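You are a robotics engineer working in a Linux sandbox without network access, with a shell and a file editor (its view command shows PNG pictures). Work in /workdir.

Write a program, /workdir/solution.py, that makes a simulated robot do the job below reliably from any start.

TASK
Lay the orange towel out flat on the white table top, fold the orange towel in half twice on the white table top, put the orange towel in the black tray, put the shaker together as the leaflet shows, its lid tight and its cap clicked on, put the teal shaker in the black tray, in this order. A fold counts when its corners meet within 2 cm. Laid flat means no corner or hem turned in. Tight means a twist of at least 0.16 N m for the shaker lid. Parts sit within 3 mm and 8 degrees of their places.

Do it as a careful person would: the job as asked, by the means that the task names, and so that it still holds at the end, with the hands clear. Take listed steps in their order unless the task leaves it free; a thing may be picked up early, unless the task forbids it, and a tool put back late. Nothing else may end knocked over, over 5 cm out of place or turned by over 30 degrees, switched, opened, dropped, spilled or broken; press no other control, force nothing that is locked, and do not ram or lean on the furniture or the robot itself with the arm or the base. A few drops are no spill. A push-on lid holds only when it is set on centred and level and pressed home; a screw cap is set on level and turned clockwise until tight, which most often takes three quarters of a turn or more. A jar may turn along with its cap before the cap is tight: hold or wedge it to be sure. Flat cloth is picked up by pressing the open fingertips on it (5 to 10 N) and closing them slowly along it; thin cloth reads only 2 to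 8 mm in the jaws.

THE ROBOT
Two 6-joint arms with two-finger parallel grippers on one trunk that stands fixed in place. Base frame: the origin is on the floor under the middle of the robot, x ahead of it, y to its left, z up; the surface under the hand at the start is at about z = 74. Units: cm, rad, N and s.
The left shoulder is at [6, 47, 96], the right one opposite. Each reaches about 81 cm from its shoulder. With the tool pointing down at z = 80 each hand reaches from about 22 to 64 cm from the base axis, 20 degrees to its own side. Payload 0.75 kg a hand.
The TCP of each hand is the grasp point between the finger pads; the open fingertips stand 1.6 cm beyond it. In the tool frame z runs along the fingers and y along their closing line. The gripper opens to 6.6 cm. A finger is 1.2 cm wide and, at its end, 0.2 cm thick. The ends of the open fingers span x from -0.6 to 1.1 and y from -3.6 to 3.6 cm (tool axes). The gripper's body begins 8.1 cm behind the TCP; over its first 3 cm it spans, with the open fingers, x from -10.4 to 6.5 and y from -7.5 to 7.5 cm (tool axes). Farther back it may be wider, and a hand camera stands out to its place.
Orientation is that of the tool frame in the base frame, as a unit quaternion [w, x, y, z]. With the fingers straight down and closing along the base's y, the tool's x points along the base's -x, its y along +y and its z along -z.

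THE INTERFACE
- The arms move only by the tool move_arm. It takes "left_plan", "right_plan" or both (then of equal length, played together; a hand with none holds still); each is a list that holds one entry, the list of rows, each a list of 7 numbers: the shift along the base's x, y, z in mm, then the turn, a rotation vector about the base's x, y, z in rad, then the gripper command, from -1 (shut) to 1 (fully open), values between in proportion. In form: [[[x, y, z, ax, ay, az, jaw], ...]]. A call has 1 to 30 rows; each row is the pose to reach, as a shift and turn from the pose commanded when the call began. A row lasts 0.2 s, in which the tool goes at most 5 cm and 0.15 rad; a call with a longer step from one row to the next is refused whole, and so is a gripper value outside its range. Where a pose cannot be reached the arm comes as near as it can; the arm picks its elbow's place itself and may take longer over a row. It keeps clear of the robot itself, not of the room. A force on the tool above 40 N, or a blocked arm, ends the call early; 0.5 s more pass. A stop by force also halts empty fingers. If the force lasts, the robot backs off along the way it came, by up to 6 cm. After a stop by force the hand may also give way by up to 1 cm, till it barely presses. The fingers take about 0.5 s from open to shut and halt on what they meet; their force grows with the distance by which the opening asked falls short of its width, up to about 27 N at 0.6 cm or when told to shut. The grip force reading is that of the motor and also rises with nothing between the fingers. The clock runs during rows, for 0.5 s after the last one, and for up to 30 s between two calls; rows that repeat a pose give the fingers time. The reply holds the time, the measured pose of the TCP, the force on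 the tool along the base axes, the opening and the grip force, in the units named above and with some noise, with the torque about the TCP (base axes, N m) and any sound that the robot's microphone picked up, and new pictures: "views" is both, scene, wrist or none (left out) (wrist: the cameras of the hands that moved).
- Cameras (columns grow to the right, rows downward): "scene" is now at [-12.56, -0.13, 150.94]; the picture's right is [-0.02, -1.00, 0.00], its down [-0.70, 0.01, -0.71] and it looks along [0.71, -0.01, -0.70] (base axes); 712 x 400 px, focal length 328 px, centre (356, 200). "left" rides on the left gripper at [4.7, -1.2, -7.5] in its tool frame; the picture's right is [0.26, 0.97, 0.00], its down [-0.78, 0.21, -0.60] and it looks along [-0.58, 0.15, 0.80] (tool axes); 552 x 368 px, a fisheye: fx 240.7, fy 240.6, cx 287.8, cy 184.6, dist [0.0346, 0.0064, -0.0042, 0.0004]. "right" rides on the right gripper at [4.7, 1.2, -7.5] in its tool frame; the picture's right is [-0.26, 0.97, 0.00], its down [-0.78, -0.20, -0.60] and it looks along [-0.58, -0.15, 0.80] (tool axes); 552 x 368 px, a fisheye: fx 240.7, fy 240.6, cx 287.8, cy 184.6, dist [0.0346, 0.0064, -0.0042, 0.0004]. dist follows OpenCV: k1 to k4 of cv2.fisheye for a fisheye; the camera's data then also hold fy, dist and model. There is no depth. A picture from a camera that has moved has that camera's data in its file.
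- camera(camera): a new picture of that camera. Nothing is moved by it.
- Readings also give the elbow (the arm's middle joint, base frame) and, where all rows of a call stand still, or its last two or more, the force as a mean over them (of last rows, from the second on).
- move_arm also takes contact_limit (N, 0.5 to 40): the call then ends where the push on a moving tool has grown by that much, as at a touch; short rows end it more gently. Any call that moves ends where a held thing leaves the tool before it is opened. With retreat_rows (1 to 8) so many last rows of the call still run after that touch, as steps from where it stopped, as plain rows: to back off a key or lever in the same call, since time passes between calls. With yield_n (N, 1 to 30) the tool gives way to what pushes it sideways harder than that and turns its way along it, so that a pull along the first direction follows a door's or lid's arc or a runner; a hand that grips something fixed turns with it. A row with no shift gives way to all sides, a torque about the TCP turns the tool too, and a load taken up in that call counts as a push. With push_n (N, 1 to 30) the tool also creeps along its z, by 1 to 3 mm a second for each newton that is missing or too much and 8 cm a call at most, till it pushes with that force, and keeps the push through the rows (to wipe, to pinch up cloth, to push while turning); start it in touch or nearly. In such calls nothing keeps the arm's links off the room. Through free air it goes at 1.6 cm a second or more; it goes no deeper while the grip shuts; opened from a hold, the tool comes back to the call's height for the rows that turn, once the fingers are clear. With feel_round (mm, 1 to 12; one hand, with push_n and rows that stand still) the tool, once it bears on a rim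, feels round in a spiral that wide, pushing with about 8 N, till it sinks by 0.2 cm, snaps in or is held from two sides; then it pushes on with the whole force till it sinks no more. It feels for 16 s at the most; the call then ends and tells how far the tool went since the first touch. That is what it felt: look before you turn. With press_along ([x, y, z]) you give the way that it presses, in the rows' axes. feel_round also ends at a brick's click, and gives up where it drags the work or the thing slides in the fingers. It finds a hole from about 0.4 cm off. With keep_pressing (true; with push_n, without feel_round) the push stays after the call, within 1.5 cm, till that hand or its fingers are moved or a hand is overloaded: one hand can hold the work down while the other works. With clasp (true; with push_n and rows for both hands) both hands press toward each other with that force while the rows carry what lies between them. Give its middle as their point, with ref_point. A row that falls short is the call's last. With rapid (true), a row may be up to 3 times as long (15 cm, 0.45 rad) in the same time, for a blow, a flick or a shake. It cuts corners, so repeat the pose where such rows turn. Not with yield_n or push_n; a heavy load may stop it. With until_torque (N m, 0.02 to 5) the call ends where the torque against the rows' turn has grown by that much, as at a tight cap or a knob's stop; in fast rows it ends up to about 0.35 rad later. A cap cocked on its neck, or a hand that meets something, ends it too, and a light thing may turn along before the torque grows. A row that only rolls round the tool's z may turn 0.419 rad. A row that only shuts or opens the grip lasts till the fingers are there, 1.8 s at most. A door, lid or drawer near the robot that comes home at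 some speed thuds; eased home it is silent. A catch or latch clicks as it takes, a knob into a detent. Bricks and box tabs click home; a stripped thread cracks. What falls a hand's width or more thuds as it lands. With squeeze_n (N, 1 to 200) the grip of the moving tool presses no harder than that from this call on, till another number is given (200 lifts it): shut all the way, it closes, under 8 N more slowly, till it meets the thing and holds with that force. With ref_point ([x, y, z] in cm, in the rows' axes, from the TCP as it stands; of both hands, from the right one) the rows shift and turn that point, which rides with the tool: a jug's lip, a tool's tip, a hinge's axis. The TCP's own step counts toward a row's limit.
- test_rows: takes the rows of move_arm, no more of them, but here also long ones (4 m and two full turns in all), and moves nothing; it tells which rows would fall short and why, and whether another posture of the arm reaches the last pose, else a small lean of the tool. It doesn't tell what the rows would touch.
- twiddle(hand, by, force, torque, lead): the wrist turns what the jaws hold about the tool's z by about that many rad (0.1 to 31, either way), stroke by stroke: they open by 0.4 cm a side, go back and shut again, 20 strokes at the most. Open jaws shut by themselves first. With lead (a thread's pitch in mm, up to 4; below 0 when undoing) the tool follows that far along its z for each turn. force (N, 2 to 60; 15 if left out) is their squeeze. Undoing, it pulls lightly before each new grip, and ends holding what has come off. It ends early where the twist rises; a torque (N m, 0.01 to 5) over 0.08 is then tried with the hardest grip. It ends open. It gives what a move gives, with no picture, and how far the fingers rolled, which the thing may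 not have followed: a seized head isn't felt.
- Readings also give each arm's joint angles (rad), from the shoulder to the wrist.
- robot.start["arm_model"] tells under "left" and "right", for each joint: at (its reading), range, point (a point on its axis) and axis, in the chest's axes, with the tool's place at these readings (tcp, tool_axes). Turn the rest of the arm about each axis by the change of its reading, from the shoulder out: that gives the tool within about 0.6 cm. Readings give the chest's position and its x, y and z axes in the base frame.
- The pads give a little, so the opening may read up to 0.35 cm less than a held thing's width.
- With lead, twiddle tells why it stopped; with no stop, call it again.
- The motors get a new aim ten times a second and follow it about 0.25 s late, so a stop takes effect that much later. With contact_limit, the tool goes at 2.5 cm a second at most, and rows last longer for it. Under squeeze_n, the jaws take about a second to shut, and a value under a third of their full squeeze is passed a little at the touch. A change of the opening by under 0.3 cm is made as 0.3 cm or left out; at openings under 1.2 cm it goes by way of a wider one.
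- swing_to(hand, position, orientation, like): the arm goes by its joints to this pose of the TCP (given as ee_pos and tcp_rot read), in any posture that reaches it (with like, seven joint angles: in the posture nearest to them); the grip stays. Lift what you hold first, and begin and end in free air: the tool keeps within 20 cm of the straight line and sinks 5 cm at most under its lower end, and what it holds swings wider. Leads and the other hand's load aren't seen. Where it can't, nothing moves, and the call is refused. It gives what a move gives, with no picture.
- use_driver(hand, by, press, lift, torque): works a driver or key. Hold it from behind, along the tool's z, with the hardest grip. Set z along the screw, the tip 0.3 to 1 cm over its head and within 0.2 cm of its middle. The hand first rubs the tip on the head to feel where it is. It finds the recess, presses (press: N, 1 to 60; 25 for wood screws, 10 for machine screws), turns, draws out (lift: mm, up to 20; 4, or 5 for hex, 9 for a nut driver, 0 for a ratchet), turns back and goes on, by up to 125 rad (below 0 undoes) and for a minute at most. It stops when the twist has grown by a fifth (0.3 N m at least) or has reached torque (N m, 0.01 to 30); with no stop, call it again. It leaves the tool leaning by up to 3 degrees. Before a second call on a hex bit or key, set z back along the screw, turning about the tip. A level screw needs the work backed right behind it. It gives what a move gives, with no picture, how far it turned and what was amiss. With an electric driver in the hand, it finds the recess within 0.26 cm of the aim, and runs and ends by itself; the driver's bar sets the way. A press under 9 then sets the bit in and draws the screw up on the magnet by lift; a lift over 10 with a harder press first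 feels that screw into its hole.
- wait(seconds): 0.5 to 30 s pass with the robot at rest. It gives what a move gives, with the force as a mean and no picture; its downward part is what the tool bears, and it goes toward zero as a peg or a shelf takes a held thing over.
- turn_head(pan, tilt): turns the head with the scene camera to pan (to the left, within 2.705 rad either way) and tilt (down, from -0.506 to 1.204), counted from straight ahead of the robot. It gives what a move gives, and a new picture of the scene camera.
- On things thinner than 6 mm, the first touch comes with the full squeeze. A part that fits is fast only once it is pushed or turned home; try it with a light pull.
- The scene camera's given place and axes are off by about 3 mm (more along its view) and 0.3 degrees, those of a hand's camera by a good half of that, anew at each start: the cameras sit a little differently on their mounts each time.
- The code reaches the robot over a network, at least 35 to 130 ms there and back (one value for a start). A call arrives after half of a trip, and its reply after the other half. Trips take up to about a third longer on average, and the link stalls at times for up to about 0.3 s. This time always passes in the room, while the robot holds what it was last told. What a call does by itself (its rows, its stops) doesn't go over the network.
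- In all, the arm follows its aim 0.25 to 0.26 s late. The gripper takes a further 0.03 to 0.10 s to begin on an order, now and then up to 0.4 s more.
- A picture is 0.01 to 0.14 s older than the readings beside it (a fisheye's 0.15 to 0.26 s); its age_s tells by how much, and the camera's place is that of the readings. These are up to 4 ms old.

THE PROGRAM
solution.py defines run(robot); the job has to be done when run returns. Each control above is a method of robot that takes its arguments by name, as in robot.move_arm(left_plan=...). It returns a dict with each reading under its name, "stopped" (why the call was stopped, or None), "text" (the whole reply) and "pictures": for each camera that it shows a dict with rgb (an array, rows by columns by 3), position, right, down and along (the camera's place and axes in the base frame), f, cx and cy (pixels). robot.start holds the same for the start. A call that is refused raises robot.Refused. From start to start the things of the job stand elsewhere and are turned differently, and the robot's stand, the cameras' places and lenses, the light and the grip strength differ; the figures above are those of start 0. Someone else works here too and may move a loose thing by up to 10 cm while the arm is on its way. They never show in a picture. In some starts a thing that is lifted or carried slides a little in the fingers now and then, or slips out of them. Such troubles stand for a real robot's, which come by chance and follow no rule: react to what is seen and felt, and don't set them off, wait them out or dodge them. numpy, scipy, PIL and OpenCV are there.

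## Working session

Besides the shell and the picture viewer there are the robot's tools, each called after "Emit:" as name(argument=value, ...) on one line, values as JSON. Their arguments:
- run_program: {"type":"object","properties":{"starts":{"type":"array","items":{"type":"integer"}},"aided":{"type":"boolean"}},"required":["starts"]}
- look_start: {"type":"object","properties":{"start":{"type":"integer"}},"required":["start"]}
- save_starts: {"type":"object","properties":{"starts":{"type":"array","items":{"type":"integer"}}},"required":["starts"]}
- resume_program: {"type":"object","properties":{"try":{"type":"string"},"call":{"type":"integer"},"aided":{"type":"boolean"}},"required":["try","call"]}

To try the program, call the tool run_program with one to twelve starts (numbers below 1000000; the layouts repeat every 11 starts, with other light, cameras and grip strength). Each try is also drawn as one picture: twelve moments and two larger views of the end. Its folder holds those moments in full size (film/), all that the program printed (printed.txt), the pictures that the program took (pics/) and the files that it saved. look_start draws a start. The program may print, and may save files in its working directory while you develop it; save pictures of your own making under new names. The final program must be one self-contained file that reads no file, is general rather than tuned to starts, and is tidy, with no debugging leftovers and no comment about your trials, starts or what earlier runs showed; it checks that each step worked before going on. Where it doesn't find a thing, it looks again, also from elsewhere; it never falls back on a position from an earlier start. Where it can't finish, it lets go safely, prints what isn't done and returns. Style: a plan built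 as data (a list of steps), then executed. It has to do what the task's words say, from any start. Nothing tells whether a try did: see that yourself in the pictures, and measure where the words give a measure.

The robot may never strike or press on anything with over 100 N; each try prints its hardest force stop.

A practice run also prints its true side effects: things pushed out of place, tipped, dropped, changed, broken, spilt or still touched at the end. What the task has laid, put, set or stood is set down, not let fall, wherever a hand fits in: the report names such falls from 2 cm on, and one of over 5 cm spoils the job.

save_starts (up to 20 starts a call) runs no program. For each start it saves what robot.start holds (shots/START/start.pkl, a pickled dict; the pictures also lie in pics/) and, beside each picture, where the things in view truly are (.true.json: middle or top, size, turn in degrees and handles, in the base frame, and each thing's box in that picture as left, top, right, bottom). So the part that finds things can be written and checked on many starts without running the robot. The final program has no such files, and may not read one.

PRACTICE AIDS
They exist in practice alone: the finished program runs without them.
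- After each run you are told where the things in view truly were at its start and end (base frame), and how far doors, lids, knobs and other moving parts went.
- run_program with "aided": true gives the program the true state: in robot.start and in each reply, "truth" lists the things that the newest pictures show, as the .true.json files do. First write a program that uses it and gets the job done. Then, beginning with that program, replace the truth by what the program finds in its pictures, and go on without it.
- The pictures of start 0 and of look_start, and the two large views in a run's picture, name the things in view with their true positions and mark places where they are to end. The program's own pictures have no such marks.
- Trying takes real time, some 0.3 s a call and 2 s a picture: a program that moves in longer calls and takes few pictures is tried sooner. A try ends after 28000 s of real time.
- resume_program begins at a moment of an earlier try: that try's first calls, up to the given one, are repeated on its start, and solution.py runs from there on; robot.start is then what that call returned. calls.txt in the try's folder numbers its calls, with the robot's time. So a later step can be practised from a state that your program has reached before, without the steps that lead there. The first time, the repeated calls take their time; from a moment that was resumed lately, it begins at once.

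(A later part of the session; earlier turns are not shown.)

```bash
cd /workdir && cat src/g_cloth.py src/i_plan.py dev/x6.py dev/x8.py
```

```text
# ---------------------------------------------------------------- handling the towel

WORK = Grid((22, 80), (-60, 42), 0.2)


class Pinch:
    """How a hand takes hold of cloth: where its fingertips meet, and from which opening.

    At an edge one finger rests on the cloth; the hand shifts by `pin` as it closes,
    so that this finger stays put while the other sweeps the hem up.
    """

    def __init__(self, spot, R, opening, pin):
        self.spot, self.R, self.opening, self.pin = spot, R, opening, pin

    def start(self):
        """The TCP when the open fingertips just touch the table."""
        p = self.spot - self.pin - self.R @ TIPS
        return p + (TABLE - lowest_tip(p, self.R, self.opening)) * UP

    def overhang(self, bench):
        """How far the hand stands out behind the towel's stretch, where the leaflet leans back."""
        points = hand_points(self.start(), self.R, self.opening) - bench.zone()
        return (points[:, 0] - 0.3 * points[:, 2]).max() - TOWEL[1] - 2.5

    def fits(self, bench, arm):
        points = hand_points(self.start(), self.R, self.opening)
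        return (all(arm.reaches(self.start() + up * UP, self.R, 0.6) for up in (-0.6, 7.0))
                and bench.room(points).min() > 0.5 and bench.off_tray(points[points[:, 2] < TABLE + 4]).min() > 0.2)


def corner_pinch(bench, arm, corner):
    """The best way for this hand to take the corner, with its cost; None if there is none."""
    options, outward = [], arm.outward(corner.point)
    for off in range(-180, 180, 15):
        yaw = bearing(corner.inward) + off
        swing = abs(wrap(yaw - outward))
        closing = heading(yaw + 90) * np.sign(heading(yaw + 90) @ corner.inward)
        edgewise = min(1.0, 1.42 * closing @ corner.inward)
        for lean in range(0, 37 if swing < 40 else 13, 4) if swing < 150 else ():
            pinch = Pinch(corner.point + (1.8 + 0.7 * edgewise) * corner.inward,
                          tool(yaw, lean, yaw + 180 * (swing > 90)), 5.5 - 1.9 * edgewise, 1.2 * edgewise * closing)
            if pinch.fits(bench, arm):
                options.append((0.01 * lean + 0.001 * swing + 0.001 * abs(off) + 0.3 * (off % 45 > 0) + 0.3 * edgewise
                                + 0.1 * max(pinch.overhang(bench), 0), pinch))
                break
    return min(options, key=lambda option: option[0], default=None)


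def has_cloth(arm):
    return 0.1 < arm.opening < 3.0


def hover(job, pinches):
    """Bring the open hands over their pinches and give what their cameras see."""
    for arm, pinch in pinches.items():
        job.bench.go(arm, pinch.start() + 6 * UP, pinch.R, opening=FULL_OPENING)
    return {arm: job.rig.look(arm) for arm in pinches}


def corner_near(view, point, inward, height=CLOTH):
    """The corner that a close view shows at about this place, or None."""
    corners = [corner for corner in Outline(view, Grid.around(point, 11), height).corners()
               if corner.inward @ inward > 0.8 and norm(corner.point - point) < 2.5]
    return min(corners, key=lambda corner: corner.flaw, default=None)


def pinch_up(job, pinches):
    """Press the open fingertips on the cloth, close them slowly and lift; tell whether all hands hold it."""
    rig = job.rig
    for arm, pinch in pinches.items():
        rig.move(arm, pinch.start() + 1.5 * UP, pinch.R, opening=pinch.opening)
    rig.follow({arm: [(pinch.start() + 1.5 * UP, pinch.R)] for arm, pinch in pinches.items()})
    rig.follow({arm: [(pinch.start() - 0.6 * UP, pinch.R)] for arm, pinch in pinches.items()}, speed=2, free=False)
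    for _ in range(3):
        shut = min(1 - arm.opening / pinch.opening for arm, pinch in pinches.items())
        shares = np.minimum(1, np.arange(max(shut, 0) + 0.1, 1.25, 0.1))
        if rig.send({arm: (arm.aims([(pinch.start() - 0.6 * UP + share * pinch.pin, pinch.R, None) for share in shares]),
                           [jaw_for(pinch.opening * (1 - share)) for share in shares])
                     for arm, pinch in pinches.items()}, free=False, squeeze_n=200):
            break
    rig.follow({arm: [(arm.p + 2.5 * UP, arm.R)] for arm in pinches}, speed=5)
    return all(has_cloth(arm) for arm in pinches)


def let_go(job, arms, opening=4.5):
    job.rig.grip(arms, opening, rows=6)
    job.rig.follow({arm: [(arm.p + 5 * UP, arm.R)] for arm in arms}, speed=5)


def tow(job, routes, speed=8.0):
    """Move hands that hold cloth."""
    if not job.rig.follow(routes, speed=speed) or not all(has_cloth(arm) for arm in routes):
        raise Trouble("the towel slipped from the fingers")


def survey(job, height=CLOTH):
    """The towel's outline with both hands out of the picture."""
    job.bench.park()
    return Outline(job.rig.scene(), WORK, height)


def take_corners(job, corners):
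    """Pinch a corner with each of these hands, aiming anew from close by."""
    def pinches():
        options = {arm: corner and corner_pinch(job.bench, arm, corner) for arm, corner in corners.items()}
        if not all(options.values()):
            raise Trouble("a corner of the towel cannot be got at")
        return {arm: option[1] for arm, option in options.items()}

    for _ in range(3):
        corners = {arm: Outline(view, Grid.around(corners[arm].point, 12)).tip(-corners[arm].inward, corners[arm].point)
                   for arm, view in hover(job, pinches()).items()}
        pinch_up(job, pinches())
        for arm, corner in corners.items():
            job.twists[arm] = wrap(bearing(-arm.R[:, 0]) - bearing(corner.inward))
        print('   close', [(c.point, round(c.flaw, 2), round(job.twists[a]), a.opening) for a, c in corners.items()])
        corners = {arm: corner for arm, corner in corners.items() if not has_cloth(arm)}
        if not corners:
            return
    raise Trouble("a corner of the towel was missed")


# ---------------------------------------------------------------- spreading the towel

def zone_point(bench, x, y, z):
    """A point counted from the middle of the near edge of the towel's stretch."""
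    return bench.zone() + [x, TOWEL[0] / 2 + y, z]


def true_corners(outline, flaw=1.2):
    return sorted((corner for corner in outline.corners() if corner.flaw < flaw), key=lambda corner: corner.flaw)


def trail(job, arm):
    """Hang the towel from one hand and trail its lowest point, always a corner, onto the table; give that."""
    side = arm.sign
    hang, way = at((job.bench.zone()[0] + 7, -13 * side), TABLE), heading(70 * side)

    def over(along, up):
        return arm.touching(hang + along * way + up * UP)

    first = at(arm.tips + 4 * side * heading(90), max(arm.tips[2] + 12, TABLE + 14))
    tow(job, {arm: [arm.touching(first), over(22, 46), over(12, 57), over(0, 57)]}, speed=11)
    job.rig.call("wait", seconds=1.5)
    spots, cloth, _ = hanging(job.rig.scene(), arm.tips, heading(bearing(hang)))
    length = np.clip(arm.tips[2] - spots[cloth][:, 2].min(initial=arm.tips[2]), 30, 52)
    print('   hangs', length)
    tow(job, {arm: [over(0, length + 1), over(12, length - 4), over(32, length - 19)]})
    return Outline(job.rig.scene(), WORK).tip(-way)


def abreast(job, x, z, span, way):
    """Poses side by side, each hand turned as its corner will lie: the cloth beyond (-1), between (0) or before them."""
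    poses = {}
    for arm in job.rig.arms:
        point = zone_point(job.bench, x, arm.sign * span / 2, z)
        swing = wrap(job.twists[arm] - arm.sign * (90 + 45 * way) - arm.outward(point))
        poses[arm] = arm.touching(point, arm.outward(point) + np.clip(swing, -150, 150))
    return poses


def tow_abreast(job, places, span, way, speed=8.0):
    poses = [abreast(job, x, z, span, way) for x, z in places]
    tow(job, {arm: [pose[arm] for pose in poses] for arm in job.rig.arms}, speed)


def stretch(job, way):
    """Lift the towel with both hands and part them until it is taut; give how far apart they then are."""
    left, right = job.rig.arms
    tow(job, {arm: [(arm.p + max(TABLE + 9 - arm.tips[2], 0) * UP, arm.R)] for arm in job.rig.arms})
    apart = norm((left.tips - right.tips)[:2])
    for span in (26.0, 29.0, 32.0, 35.0, 37.5, 39.5, 41.0, 42.5, 44.0, 46.5, 49.0, 51.0, 52.5):
        if span > min(apart - 3, 37):
            tow_abreast(job, [(18, 31.5)], span, way)
            apart = norm(left.tips - right.tips)
            if apart < span - 0.9:
                break
    return apart


def lay_tips(job):
    """Trail the two corners that hang from the taut diagonal onto the table, the nearer one on top.

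    That corner ends a long hem from the farther hand, so the other hand lets go to take it.
    """
    left, right = job.rig.arms
    middle, span = (left.tips + right.tips) / 2, norm(left.tips - right.tips) - 0.5
    job.rig.call("wait", seconds=1.5)
    arm = left if front_flap(job.rig.scene(), middle) > 0 else right
    tow_abreast(job, [(-3.0, 30.0)], span, 0)
    job.rig.call("wait", seconds=1.0)
    tow_abreast(job, [(-2.5, 25.0), (7.0, 20.5), (20.0, 13.5)], span, 0)
    tow(job, {arm: [arm.touching(zone_point(job.bench, 27.0, 18.0 * arm.sign, 2.5), -90 * arm.sign)]}, speed=6)
    let_go(job, [arm])
    job.bench.park(arm)
    return {arm: Outline(job.rig.scene(), WORK).tip(heading(180 - 25 * arm.sign))}


def lay(job, way):
    """Touch the lower hem down and draw the held one on over it, toward the robot (-1) or away from it (+1)."""
    span = norm(job.rig.left.tips - job.rig.right.tips) - 0.3
    inside = (TOWEL[0] - span) / 2
    length = TOWEL[1] - inside
    end = inside - 0.8 if way < 0 else length - 0.3
    touch = end - way * (length + 3.0)
    tow_abreast(job, [(touch - 4 * way, length + 4)], span, way, speed=7)
    job.rig.call("wait", seconds=1.5)
    tow_abreast(job, [(touch - 4 * way, length + 2), (touch + 9 * way, length - 4), (end - 4 * way, 2.8),
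                      (end, 1.0)], span, way)
    let_go(job, job.rig.arms)
    job.last_way = way


def sides(box):
    return np.linalg.norm(box - np.roll(box, -1, 0), axis=1)


def lies_as(outline, depth, length, within):
    """Whether the outline is a clean oblong of this size."""
    box = outline.rectangle()
    return box is not None and outline.misfit(box) < within and abs(sides(box) - [depth, length] * 2).max() < within


def is_flat(job):
    outline = survey(job)
    return lies_as(outline, TOWEL[1], TOWEL[0], 1.0) and job.bench.inset_at(outline.rectangle()).min() > 1.5


def hold_diagonal(job, outline):
    """Get two opposite corners into the hands and draw the towel taut between them."""
    rig, bench = job.rig, job.bench
    corners = true_corners(outline, 2.0) + [outline.tip(heading(way)) for way in range(0, 360, 30)]
    options = [(corner.flaw + option[0] + 0.3 * (arm is rig.left), arm, corner) for arm in rig.arms
               for corner in corners if corner for option in [corner_pinch(bench, arm, corner)] if option]
    if not options:
        raise Trouble("no edge of the towel can be got at")
    _, arm, corner = min(options, key=lambda option: option[0])
    take_corners(job, {arm: corner})
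    for _ in range(3):
        other = rig.other(arm)
        take_corners(job, {other: trail(job, arm)})
        if stretch(job, 0) > np.hypot(*TOWEL) - 4.5:
            return
        tow_abreast(job, [(14, 31.5)], 24, 0)
        rig.grip([arm], 4.5, rows=6)
        bench.park(arm)
        arm = other
    raise Trouble("no opposite corners of the towel came to hand")


def spread(job):
    """Get the ends of a long hem into the hands, draw it taut and lay the towel down.

    The face that is up as the corners are taken has to come up again, which sets the way of laying.
    """
    bench, (left, right) = job.bench, job.rig.arms
    outline = survey(job)
    hems = [(a.flaw + b.flaw + 1.5 * (way == job.last_way), way, {left: a, right: b})
            for a, b in itertools.permutations(true_corners(outline), 2) for way in (-1, 1)
            if abs(norm(a.point - b.point) - TOWEL[0]) < 2.0 and a.point[1] > b.point[1] + 35
            and min(-way * a.inward[0], -way * b.inward[0]) > 0.3
            and corner_pinch(bench, left, a) and corner_pinch(bench, right, b)]
    if hems:
        _, way, ends = min(hems, key=lambda hem: hem[0])
    else:
        hold_diagonal(job, outline)
        way, ends = -1, lay_tips(job)
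    print('way', way)
    take_corners(job, ends)
    if not TOWEL[0] - 9 < stretch(job, way) < TOWEL[0] - 1:
        raise Trouble("the hands do not hold a long hem")
    lay(job, way)


def drop_cloth(job):
    """Lower whatever cloth the hands hold onto the table and let it go."""
    arms = [arm for arm in job.rig.arms if has_cloth(arm)]
    high = [arm for arm in arms if arm.tips[2] > TABLE + 6]
    if high:
        job.rig.follow({arm: [arm.touching(zone_point(job.bench, x, 12 * arm.sign * (len(arms) - 1), z))
                              for x, z in ((22, min(arm.tips[2] - TABLE, 25)), (6, 3))] for arm in high}, speed=8)
    if arms:
        let_go(job, arms)


# ---------------------------------------------------------------- folding the towel

def page_turn(arm, start, end, yaw):
    """A half circle for the fingertips, so that the cloth rolls over without dragging what lies below."""
    radius, R0, R1 = norm((end - start)[:2]) / 2, arm.R, arm.touching(end, yaw)[1]
    route = []
    for angle in (25, 45, 65, 90, 115, 135, 150, 165, 180):
        c, s, _ = heading(angle)
        point = at((start + end) / 2 - c * (end - start) / 2, end[2] + (TABLE + radius - end[2]) * s)
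        R = expm(min(1, angle / 135) * logm(R1 @ R0.T)) @ R0
        route.append((point - R @ TIPS, R) if arm.reaches(point - R @ TIPS, R) else arm.touching(point, yaw))
    return route


def turn_over(job, routes):
    tow(job, {arm: route[:-3] for arm, route in routes.items()}, speed=7)
    tow(job, {arm: route[-3:] for arm, route in routes.items()}, speed=5)
    let_go(job, list(routes))


SKEW = 0.9


def fold_lengthwise(job):
    """Both hands take the near corners and lay them on the far ones."""
    left, right = job.rig.arms
    box = survey(job).rectangle()
    ahead, across = unit(box[1] + box[2] - box[0] - box[3]), unit(box[0] + box[1] - box[2] - box[3])
    near, far = {left: box[0], right: box[3]}, {left: box[1], right: box[2]}

    def pinches():
        return {arm: Pinch(corner + 2.0 * ahead - 1.5 * arm.sign * across, tool(bearing(ahead) - 90 * arm.sign),
                           3.6, 1.2 * ahead) for arm, corner in near.items()}

    for arm, view in hover(job, pinches()).items():
        seen = corner_near(view, near[arm], unit(ahead - arm.sign * across))
        if seen is None:
            raise Trouble("a corner of the towel is not where it was seen")
        print('near', arm.side, near[arm], seen.point)
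        near[arm] = seen.point
    if not pinch_up(job, pinches()):
        raise Trouble("a corner of the towel was missed")
    turn_over(job, {arm: page_turn(arm, pinch.spot, far[arm] - 2.0 * ahead + (SKEW - 1.5 * arm.sign) * across + UP,
                                   bearing(ahead) - 90 * arm.sign) for arm, pinch in pinches().items()})


def is_strip(job):
    return lies_as(survey(job, 2 * CLOTH), TOWEL[1] / 2 + 0.2, TOWEL[0], 1.2)


def end_pinch(job, box, depth, opening, lean, height):
    """Take the right end of the folded towel in the middle, aiming anew from close by."""
    arm = job.rig.right
    across = unit(box[0] + box[1] - box[2] - box[3])
    ahead = np.cross(across, UP)

    def pinch(corner):
        return {arm: Pinch(corner - 7.5 * ahead + depth * across, tool(bearing(ahead), lean, bearing(across)),
                           opening, 0.57 * depth * across)}

    seen = corner_near(hover(job, pinch(box[2]))[arm], box[2], unit(across - ahead), height)
    print('end', box[2], seen and seen.point)
    if not pinch_up(job, pinch(box[2])):
        raise Trouble("the end of the towel was missed")
    return ahead, across


def fold_crosswise(job):
    """The right hand takes the strip's end, draws the other end within its reach, and lays the one on the other."""
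    rig, arm = job.rig, job.rig.right
    box = survey(job, 2 * CLOTH).rectangle()
    ahead, across = end_pinch(job, box, 2.1, 4.0, 8, 2 * CLOTH)
    start = at(arm.tips, TABLE)
    tow(job, {arm: [arm.touching(start - back * across + up * UP, bearing(ahead))
                    for back, up in ((1, 6), (7, 10), (18, 12))]}, speed=6)
    corners = Outline(rig.scene(), WORK, 2 * CLOTH).corners()
    far = max((c for c in corners if c.inward @ unit(-across - ahead) > 0.8), key=lambda c: c.point[1], default=None)
    if far is None:
        raise Trouble("the left end of the towel is not to be seen")
    across = -max(far.hems, key=lambda hem: abs(hem[1]))
    ahead = np.cross(across, UP)
    print('far', far.point, across, far.flaw)
    end = far.point - 8.0 * ahead - 3.4 * across + 1.6 * UP
    turn_over(job, {arm: page_turn(arm, end - 39 * across, end, bearing(ahead))[1:]})


def is_folded(job):
    return lies_as(survey(job, 3 * CLOTH), TOWEL[1] / 2 + 1.0, TOWEL[0] / 2, 1.6)


def stow_towel(job):
    """Lift the folded towel by its last fold and lay it in the near half of the tray."""
    rig, bench, arm = job.rig, job.bench, job.rig.right
    box = survey(job, 3 * CLOTH).rectangle()
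    bench.find_tray(rig.scene())
    ahead, across = end_pinch(job, box, 2.8, 6.0, 12, 3 * CLOTH)
    start = at(arm.tips, TABLE)
    tow(job, {arm: [arm.touching(start + over * across + up * UP, bearing(ahead))
                    for over, up in ((1, 8), (5, 17), (7, 27))]}, speed=6)
    middle, along, length, _ = bench.tray
    spine = middle - (length / 2 - 6.0) * heading(along)

    def over_tray(places):
        return {arm: [arm.touching(spine + out * heading(along) + up * UP, along + 90) for out, up in places]}

    tow(job, over_tray([(20, 27)]), speed=10)
    rig.call("wait", seconds=1.5)
    tow(job, over_tray([(19.5, 22), (14, 18), (5.5, 10), (0, 2.2)]), speed=6)
    let_go(job, [arm], 5.5)


# ---------------------------------------------------------------- the plan

class Job:
    def __init__(self, robot):
        self.rig = Rig(robot)
        self.bench = Bench(self.rig)
        self.held = None          # the part in the left hand, its foot and its axes in the tool frame
        self.fitted = []
        self.mouth = None         # the bottle's mouth in the frame of the right hand, which holds it
        self.eye = None           # the bearing that the ring's eye is to have
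        self.empty = None         # how bright the empty bottle's floor looks
        self.screwed = 0.0        # how far the lid has been turned
        self.twist = 0.0          # the twist that it took in the end
        self.twists = {}          # arm: how far its hand is turned against the corner that it holds
        self.last_way = 0         # the towel was last laid toward the robot (-1) or away from it (+1)

    def loose(self):
        return [part for part in PARTS if part not in self.fitted]
def main(robot):
    job = Job(Spy(robot))
    calibrate(job); report(job); mark(job,'cal')
    print('zone',job.bench.zone(),[p.name for p in in_the_way(job.bench)])
    make_room(job); job.bench.park(); tw(job,'room'); report(job); mark(job,'room')
    towel(job)
def main(robot):
    job=Job(Spy(robot)); calibrate(job); make_room(job); job.bench.park(); mark(job,'room')
    stand_bottle(job); T(job,'stood'); print(at_site(job)); mark(job,'stood'); tray_spot(job)
    for part in PARTS[1:]:
        fit(job,part); print('OK?',sits(job,part)); T(job,'SITS',part.name); mark(job,part.name)
        if part is LID: screw_lid(job); print('OK?',lid_is_tight(job),job.twist); mark(job,'tight')
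    if job.bench.tray[0][0]>52.5:
        job.bench.park(); release_bottle(job); job.bench.park(); print('REHOLD')
    stow_shaker(job); print('OK?',shaker_in_tray(job)); T(job,'end','ring')
```

```bash
cd /workdir && cat src/e_parts.py
```

```text
# ---------------------------------------------------------------- picking and placing parts

def grip_pose(part, foot, R):
    """Where the TCP is when the fingertips hold the part standing at `foot`."""
    across = 0.0 if part is LID else PAD          # the lid is to turn about the tool's own axis
    middle = foot + (part.tips + 0.4) * UP - R @ [across, 0.0, TIP - 0.4]
    return middle + max(0.0, foot[2] + part.tips - lowest_tip(middle, R, 0.0)) * UP


def gape(part):
    return min(part.width + (1.6 if part is STRAINER else 2.4), FULL_OPENING)


def grip_axes(bench, part, foot):
    """The most upright tool that reaches the part and leaves the hand room, or None."""
    arm = bench.rig.left
    outward = arm.outward(foot)
    yaws = outward + np.arange(-80, 81, 10)
    if part is RING:              # the fingers close on it clear of its eye
        yaws = bench.eye + np.r_[np.arange(-40, 41, 10), np.arange(140, 221, 10)]
    options = []
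    for lean in range(0, 34, 3):
        for yaw in yaws:
            R = tool(yaw, lean, outward)
            p = grip_pose(part, foot, R)
            if abs(wrap(yaw - outward)) < (100 if lean == 0 or part is RING else 25) and all(
                    arm.reaches(p + up * UP, R, 0.6) for up in (0, 6)):
                room = min(bench.hand_room(p + up * UP, R, FULL_OPENING, but=part) for up in (0, 4))
                if room > 0.7:
                    options.append((min(room, 2.0) - 0.004 * abs(wrap(yaw - outward)), R))
        if options:
            return max(options, key=lambda option: option[0])[1]
    return None


def holds(arm, part):
    return part.width - 0.7 < arm.opening < part.width + 0.4


def approach(bench, part):
    """Bring the open hand just over the part, following it if it has moved; give the grip pose."""
    rig, arm = bench.rig, bench.rig.left
    foot, stage, R = bench.places[part], 0, None
    for _ in range(8):
        if stage < 2:
            R = grip_axes(bench, part, foot)
        if R is None:
            raise Trouble(f"the hand cannot get at the {part.name}")
        p = grip_pose(part, foot, R)
        over = (part.height - part.tips + (3.5 if stage == 0 else 0.7)) * UP
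        if stage == 0:
            bench.go(arm, p + over, R, opening=FULL_OPENING)
        else:
            rig.settle(arm, p + over, R, within=0.15)
        seen = bench.spot_again(part, rig.look(arm))
        if seen is None:
            return None
        shift, foot = norm(seen - foot), seen
        if stage and shift < 0.5:
            return grip_pose(part, foot, R), R
        stage = 0 if shift > 2.0 else stage + 1
    return None


def pick(job, part):
    """Take a part off the table with the left hand and lift it a little."""
    rig, bench, arm = job.rig, job.bench, job.rig.left
    for _ in range(5):
        find_loose(job)
        if part not in bench.places:
            raise Trouble(f"the {part.name} is not to be found")
        pose = approach(bench, part)
        if pose is None:
            del bench.places[part]
            continue
        p, R = pose
        rig.move(arm, at(p, arm.p[2]), R, opening=gape(part))
        if rig.sink(arm, p, R):
            rig.grip([arm], 0.0, rows=3, squeeze_n=200)
            held = arm.R.T @ (bench.places[part] - arm.p), arm.R.T
            if holds(arm, part) and rig.move(arm, arm.p + 1.5 * UP, speed=5) and holds(arm, part):
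                del bench.places[part]
                job.held = (part, *held)
                return
        rig.grip([arm], FULL_OPENING, rows=3)
        rig.move(arm, p + (part.height - part.tips + 4) * UP, R)
    raise Trouble(f"the {part.name} could not be picked up")


def carry(job, p, R, speed=10.0):
    """Take the held part to a pose of the hand, no higher than the things in between ask."""
    rig, bench, arm = job.rig, job.bench, job.rig.left
    part, foot, axes = job.held
    rim = foot + part.extent * Part.CIRCLE[::4] @ axes.T
    for height in np.arange(max(arm.p[2], p[2]), 112, 1.0):
        ends = [(at(arm.p, height), arm.R), (at(p, height), R)]
        if all(min(bench.hand_room(*pose, part.width), bench.room(pose[0] + rim @ pose[1].T).min()) > 0.9
               for pose in glide(ends, 30)[1:-2]):
            break
    if not rig.follow({arm: ends + [(p, R)]}, speed=speed) or not holds(arm, part):
        raise Trouble(f"the {part.name} slipped from the fingers")


def put_down(job, spot, R):
    """Stand the held part on the table."""
    rig, bench, arm = job.rig, job.bench, job.rig.left
    part, foot, _ = job.held
    p = spot - R @ foot
    carry(job, p + 1.5 * UP, R)
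    rig.move(arm, p - 0.25 * UP, R, speed=2, free=False)
    rig.grip([arm], gape(part), rows=4)
    job.held = None
    bench.places[part] = spot
    rig.move(arm, p + (part.height - part.tips + 1.0) * UP, R, speed=5)
    rig.move(arm, arm.p + 2.5 * UP, R, opening=FULL_OPENING)
    if bench.spot_again(part, rig.look(arm)) is None:
        del bench.places[part]


def turned_for(job, spot, wanted=0.0):
    """The held part's tool, turned about the upright so as to reach the spot with room, by `wanted` if it can."""
    bench, arm = job.bench, job.rig.left
    part, foot, _ = job.held
    swing = wrap(arm.outward(spot) - arm.outward(arm.p))
    options = []
    for extra in range(-90, 91, 15):
        R = turn(UP, swing + extra) @ arm.R
        p = spot - R @ foot
        if -R[:, 0] @ heading(arm.outward(spot)) > -0.5 and all(arm.reaches(p + up * UP, R, 0.3) for up in (0, 7)):
            options.append((min(bench.hand_room(p, R, FULL_OPENING), 2.0) - 0.004 * abs(swing + extra - wanted), R))
    if not options:
        raise Trouble(f"the {part.name} cannot be stood at {np.round(spot)}")
    return max(options, key=lambda o: o[0])[1]


def parking(bench, part):
    """A free spot beside the towel's stretch: the bottle's far out, the others' clear of the bottle."""
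    points = bench.grid.points
    reach = np.linalg.norm((points - bench.rig.left.kin.shoulder)[..., :2], axis=-1)
    room = bench.room(points, but=part) - part.extent
    beside = bench.off_zone(points) - part.extent
    fits = np.minimum(bench.inset - part.extent - 0.8, beside - 3.0)
    cost = 30 * np.maximum(-fits, 0) + 1000 * (reach > 55.0) + 30 * np.maximum(1.0 - room, 0)
    if part is BOTTLE:
        cost += 3 * np.maximum(9.0 - beside, 0) + np.maximum(2.5 - room, 0) ** 2 - 0.1 * points[..., 0]
    else:
        cost += np.maximum(4.0 - room, 0) ** 2 + 0.3 * np.maximum(6.0 - beside, 0) + 0.08 * points[..., 0]
        cost += np.maximum(reach + part.extent - 50.0, 0)
        if BOTTLE in bench.places:
            cost += 10 * np.maximum(12.5 - np.linalg.norm(points - bench.places[BOTTLE], axis=-1), 0)
    return points[np.unravel_index(np.argmin(cost), cost.shape)]


def in_the_way(bench, parts):
    return [part for part, foot in bench.places.items()
            if part in parts and bench.off_zone(foot) < part.radius + (7.0 if part is BOTTLE else 2.3)]


def find_loose(job):
    """Look around until all loose parts are found."""
    for _ in range(3):
        missing = [part for part in job.loose() if part not in job.bench.places]
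        if missing:
            job.bench.find_parts(job.bench.look_around(), missing)


def make_room(job, parts=PARTS):
    """Stand these parts clear of the stretch that the towel needs, the bottle as late as may be."""
    bench = job.bench
    for _ in range(len(parts) + 2):
        find_loose(job)
        if in_the_way(bench, parts):
            part = min(in_the_way(bench, parts),
                       key=lambda p: (grip_axes(bench, p, bench.places[p]) is None, p is BOTTLE, -p.extent))
            pick(job, part)
            set_aside(job)


def set_aside(job):
    spot = parking(job.bench, job.held[0])
    put_down(job, spot, turned_for(job, spot))
```

```bash
cd /workdir && cat src/h_shaker.py
```

```text
# ---------------------------------------------------------------- building the shaker

# part: how high its foot is over the table where it meets the bottle, and where it sits
SEATS = {BALL: (15.0, 14.3), RING: (15.0, 12.75), STRAINER: (15.0, 14.2), LID: (15.1, 14.35), CAP: (18.35, 17.25)}
HOPS = [(0.0, 0)] * 2 + [(0.15, way) for way in (0, 180, 90, 270)] + [(0.3, way) for way in (45, 225, 135, 315)]
THREAD = (0.7, 9.4)       # the lid goes down by so many cm, in so many rad
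TIGHT = 0.175             # N m
WAIST, CHEST = 7.0, 10.0  # how high the bottle is held while it is built, and while it is carried
TRAY_FLOOR = 0.4


def site(bench):
    """Where the shaker is built: the left hand reaches it from above, the right one from the side."""
    return zone_point(bench, 7.0, 8.0, 0.0)


def print_bearing(view, foot):
    """The bearing at which the bottle's column of figures stands."""
    bearings, heights = bearing(view.p - foot) + np.arange(-66, 67), np.arange(2.05, 12.5, 0.1)
    wall = foot + BOTTLE.radius * np.array([heading(b) for b in bearings]) + heights[:, None, None] * UP
    red = view.sample(view.rgb[..., 0].astype(np.float32), view.project(wall))
    figures = np.cos(2 * np.pi * (heights - 3.1) / 2.09) @ (red - ndimage.gaussian_filter1d(red, 10, axis=0))
    return float(bearings[np.argmax(ndimage.gaussian_filter1d(figures, 13, mode="constant"))])


def stand_bottle(job):
    """Stand the bottle at the site, its figures turned to where the right hand will come from."""
    bench, spot = job.bench, site(job.bench)
    make_room(job, PARTS[1:])
    for _ in range(3):
        bench.park()
        scene, wanted = job.rig.scene(), 0.0
        if BOTTLE in bench.places and bench.spot_again(BOTTLE, scene) is not None:
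            wanted = wrap(job.rig.right.outward(spot) + 170 - print_bearing(scene, bench.places[BOTTLE]))
            if at_site(job) and abs(wanted) < 35:
                return
        pick(job, BOTTLE)
        put_down(job, spot, turned_for(job, spot, wanted))


def at_site(job):
    return BOTTLE in job.bench.places and norm(job.bench.places[BOTTLE] - site(job.bench)) < 3


def side_pose(arm, foot, height, back=0.0):
    """The hand lying nearly level, round the bottle's body or so far short of it."""
    outward = arm.outward(foot)
    R = tool(outward, 80 - 1.7 * np.clip(height - WAIST, 0, 3))
    return foot + height * UP - PAD * R[:, 0] - back * heading(outward), R


def hold_bottle(job):
    """Take the standing bottle from the side with the right hand, and press it onto the table."""
    rig, bench, arm = job.rig, job.bench, job.rig.right
    for _ in range(4):
        find_bottle(job)
        foot = bench.places[BOTTLE]
        if arm.q[4] > 0:
            bench.go(arm, side_pose(arm, foot, 23, 11)[0], tool(arm.outward(foot), 35), opening=FULL_OPENING)
            rig.swing(arm, *side_pose(arm, foot, 23, 11))
        for back in (8, 8, 4):
            rig.settle(arm, *side_pose(arm, foot, WAIST, back), within=0.15)
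            view = rig.look(arm)
            before, foot = foot, bench.spot_again(BOTTLE, view)
            print('   right sees', foot, foot is not None and BOTTLE.match(view, foot))
            if foot is None or back == 4 and norm(foot - before) > 1.0:
                break
            if back == 8:
                job.eye = print_bearing(view, foot) + 78.5
        else:
            rig.settle(arm, *side_pose(arm, foot, WAIST), within=0.15, speed=4)
            if clasp_bottle(job):
                rig.steer(arm, arm.bearing_down(6.0), 4)
                return
        release_bottle(job)
        bench.park(arm)
    raise Trouble("the right hand does not get hold of the bottle")


def find_bottle(job):
    bench = job.bench
    if BOTTLE not in bench.places or LID not in job.fitted and bench.spot_again(BOTTLE, job.rig.scene()) is None:
        if not bench.find_parts(bench.look_around(), [BOTTLE]):
            raise Trouble("the bottle is not to be found")


def clasp_bottle(job):
    job.rig.grip([job.rig.right], 0.0, rows=5, squeeze_n=200)
    return has_bottle(job)


def has_bottle(job):
    return job.rig.right.holding and abs(job.rig.right.opening - 2 * BOTTLE.radius) < 0.4


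def open_round_bottle(job):
    rig, arm = job.rig, job.rig.right
    rig.steer(arm, arm.bearing_down(0.0), 3)
    rig.grip([arm], FULL_OPENING, rows=6)


def release_bottle(job):
    arm = job.rig.right
    open_round_bottle(job)
    job.rig.move(arm, arm.p - 7 * heading(arm.outward(arm.p)), speed=5)


def bottle_foot(job):
    """The table point under the mouth of the held bottle."""
    return at(job.rig.right.p + job.rig.right.R @ job.mouth, TABLE)


def seat_of(job, part):
    """How high the part's foot is once it is on."""
    sunk = THREAD[0] * min(job.screwed / THREAD[1], 1.0) if part is LID else 0.0
    return 0.0 if part is BOTTLE else SEATS[part][1] - sunk


def look_from_above(job, height=BOTTLE.height):
    """The left hand's view of the bottle's top, from where it brings the parts."""
    arm, foot = job.rig.left, job.bench.places[BOTTLE]
    R = tool(arm.outward(foot))
    job.bench.go(arm, foot + (height + 2.5) * UP - R @ TIPS, R, opening=FULL_OPENING)
    return job.rig.look(arm)


def look_inside(job):
    """How bright the bottle's floor is, seen straight down its mouth, against the table."""
    arm, foot = job.rig.left, bottle_foot(job)
    R = tool(arm.outward(foot) + 80)
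    job.bench.go(arm, foot + 27.5 * UP - R @ (arm.camera_p - [0.8, 0, 0]), R)
    view = job.rig.look(arm)
    green = view.rgb[..., 1].astype(np.float32)
    floor = foot + 2 * UP + np.linspace(0.3, 1.8, 8)[:, None, None] * Part.CIRCLE
    return float(view.sample(green, view.project(floor)).mean() / np.median(green[labelled(view) == WHITE]))


def steady_bottle(job):
    """Have the right hand hold the bottle, and the left hand's camera find its top."""
    bench, right = job.bench, job.rig.right
    if not has_bottle(job):
        make_room(job, [part for part in job.loose() if part is not BOTTLE])
        bench.park()
        hold_bottle(job)
    elif job.fitted[-1:] == [STRAINER]:       # it hides the mouth, and lies in it with some play
        return
    top = next(part for part in (LID, STRAINER, BOTTLE) if part in job.fitted + [BOTTLE])
    foot = seat_of(job, top)
    view = look_from_above(job, foot + top.height)
    seen = top.fit(view, bench.places[BOTTLE] + foot * UP, reach=0.8, fine=0.01)[0]
    print('   top', top.name, seen, top.match(view, seen))
    if top.match(view, seen)[0] < 0.6:
        raise Trouble("the bottle's top is not to be made out")
    bench.places[BOTTLE] = at(seen, TABLE)
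    job.mouth = right.R.T @ (at(seen, TABLE + BOTTLE.height) - right.p)


def sight_held(job, adopt=True):
    """Find how the part sits between the fingers: the view, its foot, and by how much it has tipped."""
    arm, (part, foot, axes) = job.rig.left, job.held
    view, (p, R) = job.rig.look(arm), arm.pose()
    shifts = np.c_[R.T, np.zeros((3, 3))]
    tipping = np.r_[-np.cross(0.3 * R[:, 1], part.tips * UP), 0.3 * R[:, 1]]
    plain = part.fit(view, p + R @ foot, R @ axes, shifts[:2], reach=0.7, fine=0.01)
    slid = part.fit(view, *plain, np.vstack([shifts, tipping]), reach=1.0, fine=0.01)
    tipped = np.degrees(norm(logm(slid[1] @ plain[1].T)))
    print('   in hand', part.name, foot, R.T @ (plain[0] - p), R.T @ (slid[0] - p), 'tipped %.1f' % tipped,
          np.array([part.match(view, *plain), part.match(view, *slid)]).ravel())
    best = slid if part.match(view, *slid)[0] > part.match(view, *plain)[0] + 0.04 else plain
    if adopt:
        if part.match(view, *best)[0] < (0.4 if part is BALL else 0.55):
            raise Trouble(f"the {part.name} does not sit well in the fingers")
        job.held = (part, R.T @ (best[0] - p), R.T @ best[1])
    return view, best[0], tipped


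def level(job, R):
    """This tool, tipped so that the held part stands upright."""
    return expm(np.cross(R @ job.held[2][:, 2], UP)) @ R


def bring(job, part):
    """Fetch a part and hold it up beside the bottle's mouth; give the tool's axes for putting it on."""
    rig, bench, arm = job.rig, job.bench, job.rig.left
    pick(job, part)
    outward = arm.outward(bottle_foot(job))
    beside = bottle_foot(job) + 12.5 * heading(outward + 90)
    R = turn(UP, outward - bearing(-arm.R[:, 0])) @ arm.R
    carry(job, beside + 1.5 * UP - R @ job.held[1], R)
    view, foot, _ = sight_held(job)
    if part is RING:
        swing = wrap(job.eye - ring_eye(view, foot))
        R = turn(UP, np.clip(swing, -165, 165)) @ R
    carry(job, beside + (SEATS[part][0] + 2.5) * UP - R @ job.held[1], R)
    sight_held(job)
    return R


def set_on(job, R):
    """Lower the held part onto its seat, trying again a hair to each side if it stops short."""
    rig, arm, part = job.rig, job.rig.left, job.held[0]
    entry, seat = SEATS[part]

    def pose(height):
        axes = level(job, R)
        return bottle_foot(job) + height * UP + hop - axes @ job.held[1], axes

    def lower(heights, lag):
        for height in heights:
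            rig.creep(arm, *pose(height))
            if not holds(arm, part):
                raise Trouble(f"the {part.name} slipped from the fingers")
            print('     miss %.2f' % height, arm.p - pose(height)[0])
            if arm.p[2] > pose(height)[0][2] + lag:
                return False
        return True

    for distance, way in HOPS:
        hop = distance * heading(way)
        for _ in range(3):
            rig.move(arm, *pose(entry + 2.6), speed=6)
            lower(entry + np.array([2.0, 1.5, 1.0, 0.55]), 1.0)
            if norm((arm.p - pose(entry)[0])[:2]) < 0.1:
                break
        entered = lower(entry + np.array([0.15, -0.25, -0.6]), 0.4)
        T(job, 'entry', part.name)
        if entered and part is RING:
            entered = sight_held(job, adopt=False)[2] < 7.0
        if entered:
            lower(np.linspace(entry - 0.6, seat - (0.0 if part is BALL else 0.35), 2 + int(2 * (entry - seat)))[1:], 0.55)
            T(job, 'seat', part.name); print('     short', arm.p[2] - pose(seat)[0][2])
            if arm.p[2] < pose(seat)[0][2] + 0.4:
                return
        rig.move(arm, at(arm.p, pose(entry + 2.6)[0][2]), speed=3)
        sight_held(job)
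    raise Trouble(f"the {part.name} does not go on")


def leave(job):
    """Let go of the part that sits on the bottle."""
    rig, arm, part = job.rig, job.rig.left, job.held[0]
    if part is not BALL:
        rig.steer(arm, arm.bearing_down(2.0), 3)
    rig.grip([arm], gape(part), rows=4)
    job.held = None
    rig.move(arm, at(arm.p, TABLE + SEATS[part][0] + part.height + TIP + 1.0), speed=4)


def roll(job, angle, speed=0.12, **options):
    """Turn only the left wrist, to this angle; less is clockwise."""
    arm = job.rig.left
    return job.rig.steer(arm, np.r_[arm.aim[:5], angle], 1 + int(abs(angle - arm.aim[5]) / speed), **options)


def stroke(job):
    """Turn the gripped lid on; tell the twist that it ends with, over that of its free run."""
    rig, arm = job.rig, job.rig.left
    free = [0.11]
    while arm.q[5] > -2.3:
        before = arm.q[5]
        ran = roll(job, max(before - 0.6, -2.6), 0.05, until_torque=0.25)
        job.screwed += before - arm.q[5]
        twists = [rig.reply["left_moment"][2]]
        if ran and twists[0] < np.mean(free) + 0.1:
            free.append(twists[0])
            continue
        for _ in range(5):
            roll(job, arm.aim[5] - 0.04, 0.02)
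            twists.append(rig.reply["left_moment"][2])
        print('     twists', twists, 'free %.3f' % np.mean(free), 'screwed %.2f' % job.screwed)
        if np.mean(twists[2:]) - np.mean(free) > TIGHT:
            return np.mean(twists[2:]) - np.mean(free)
    return 0.0


def screw_lid(job):
    """Turn the lid clockwise by its spout, stroke by stroke, until it resists."""
    rig, arm = job.rig, job.rig.left
    steady_bottle(job)
    for _ in range(5):
        roll(job, 2.6)
        R = tool(bearing(-arm.R[:, 0]))
        p = grip_pose(LID, bottle_foot(job) + seat_of(job, LID) * UP, R)
        rig.move(arm, p + 1.8 * UP, R, opening=gape(LID))
        if rig.sink(arm, p, R) and rig.grip([arm], 0.0, rows=4) and holds(arm, LID):
            rig.steer(arm, arm.bearing_down(7.0), 3)
            before, job.twist = job.screwed, stroke(job)
            T(job, 'stroke', 'lid', 'ring')
            if job.twist and job.screwed < 0.6 * THREAD[1]:       # it binds too early: it is cocked
                roll(job, 2.6, 0.05)
                job.screwed, job.twist = before, 0.0
        rig.grip([arm], gape(LID), rows=3)
        rig.move(arm, p + 2.5 * UP, R=tool(bearing(-arm.R[:, 0])), speed=5)
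        if job.twist:
            break
    roll(job, 0.0)


def lid_is_tight(job):
    return job.twist > TIGHT and sits(job, LID)


def press_cap(job):
    rig, arm = job.rig, job.rig.left
    for force in (10, 15, 20, 25, 30):
        if "snap" not in rig.heard:
            rig.steer(arm, arm.bearing_down(force), 5); T(job, 'press%d' % force, 'cap')
    if "snap" not in rig.heard:
        raise Trouble("the cap does not click")


def fit(job, part):
    """Put the next part on the bottle."""
    steady_bottle(job)
    if part is BALL and job.empty is None:
        job.empty = look_inside(job)
    R = bring(job, part)
    job.rig.heard = ""
    set_on(job, R)
    if part is CAP:
        press_cap(job)
    leave(job)


def sits(job, part):
    """Whether the left hand's camera shows the part in its place."""
    if part is BALL:
        full = look_inside(job); print('   floor %.3f %.3f' % (job.empty, full))
        there = full > job.empty + 0.01
    else:
        seat = bottle_foot(job) + seat_of(job, part) * UP
        view = look_from_above(job, max(BOTTLE.height, seat_of(job, part) + part.height))
        seen = part.fit(view, seat, reach=0.6)[0]
        print('   sits', part.name, seen - seat, np.r_[part.match(view, seat), part.match(view, seen)])
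        there = norm(seen - seat) < 0.45 and part.match(view, seen)[0] > 0.5
    if there and part not in job.fitted:
        job.fitted.append(part)
    return there


def tray_spot(job):
    """The spot in the far half of the tray that lies clearest of its rim and of the towel."""
    bench, scene = job.bench, job.rig.scene()
    bench.follow_tray(scene)
    grid = Grid.around(bench.tray[0], 22, 0.25)
    towel = grid.seen(scene, labelled(scene) == ORANGE, TABLE + 2.5) > 0.5
    towel = cv2.morphologyEx(towel.astype(np.uint8), cv2.MORPH_OPEN, disc(2))
    room = np.minimum(ndimage.distance_transform_edt(1 - towel) * grid.step, -bench.off_tray(grid.points) - 1.0)
    own = (grid.points - bench.tray[0]) @ turn(UP, bench.tray[1])
    score = np.where(own[..., 0] > 6, np.minimum(room, 5.5) + 0.02 * own[..., 0] - 0.01 * abs(own[..., 1]), -9)
    best = np.unravel_index(np.argmax(score), room.shape)
    print('   tray', bench.tray, 'spot', grid.points[best], room[best])
    return grid.points[best] + TRAY_FLOOR * UP


def stow_shaker(job):
    """Carry the shaker by its body to the free end of the tray."""
    rig, bench, arm = job.rig, job.bench, job.rig.right

    def carry_along(points):
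        going = rig.follow({arm: [side_pose(arm, point, grasp) for point in points]}, speed=7)
        bench.places[BOTTLE] = at(arm.p + PAD * arm.R[:, 0], TABLE)
        if not going or not has_bottle(job):
            raise Trouble("the shaker slipped from the fingers")

    bench.park()
    if not has_bottle(job):
        hold_bottle(job)
    start = at(arm.p + PAD * arm.R[:, 0], TABLE)
    open_round_bottle(job)
    rig.settle(arm, *side_pose(arm, start, CHEST), speed=3, within=0.15)
    if not clasp_bottle(job):
        raise Trouble("the right hand lost the shaker")
    T(job, 'regrip', 'ring')
    grasp, spot = arm.p[2] - TABLE, tray_spot(job)
    way = np.linspace(start, at(spot, TABLE), 13)
    carry_along(way + np.where(bench.off_tray(way) > 10, 1.5, 5.0)[:, None] * UP)
    T(job, 'over', 'ring')
    middle = bench.tray[0]
    again = tray_spot(job)
    if norm(bench.tray[0] - middle) > 2.5:
        spot = again
        carry_along([at(spot, TABLE + 5.0)])
    carry_along([spot + 1.0 * UP])
    rig.move(arm, *side_pose(arm, spot - 0.7 * UP, grasp), speed=2, free=False)
    T(job, 'down', 'ring')
    release_bottle(job)


def shaker_in_tray(job):
    view, foot = job.rig.look(job.rig.right), job.bench.places[BOTTLE] + TRAY_FLOOR * UP
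    foot = BOTTLE.fit(view, foot)[0]
    print('   stands', foot, BOTTLE.match(view, foot))
    job.bench.park()
    job.bench.find_tray(job.rig.scene())
    return min(BOTTLE.match(view, foot)) > 0.5 and job.bench.off_tray(foot) < -BOTTLE.radius
```

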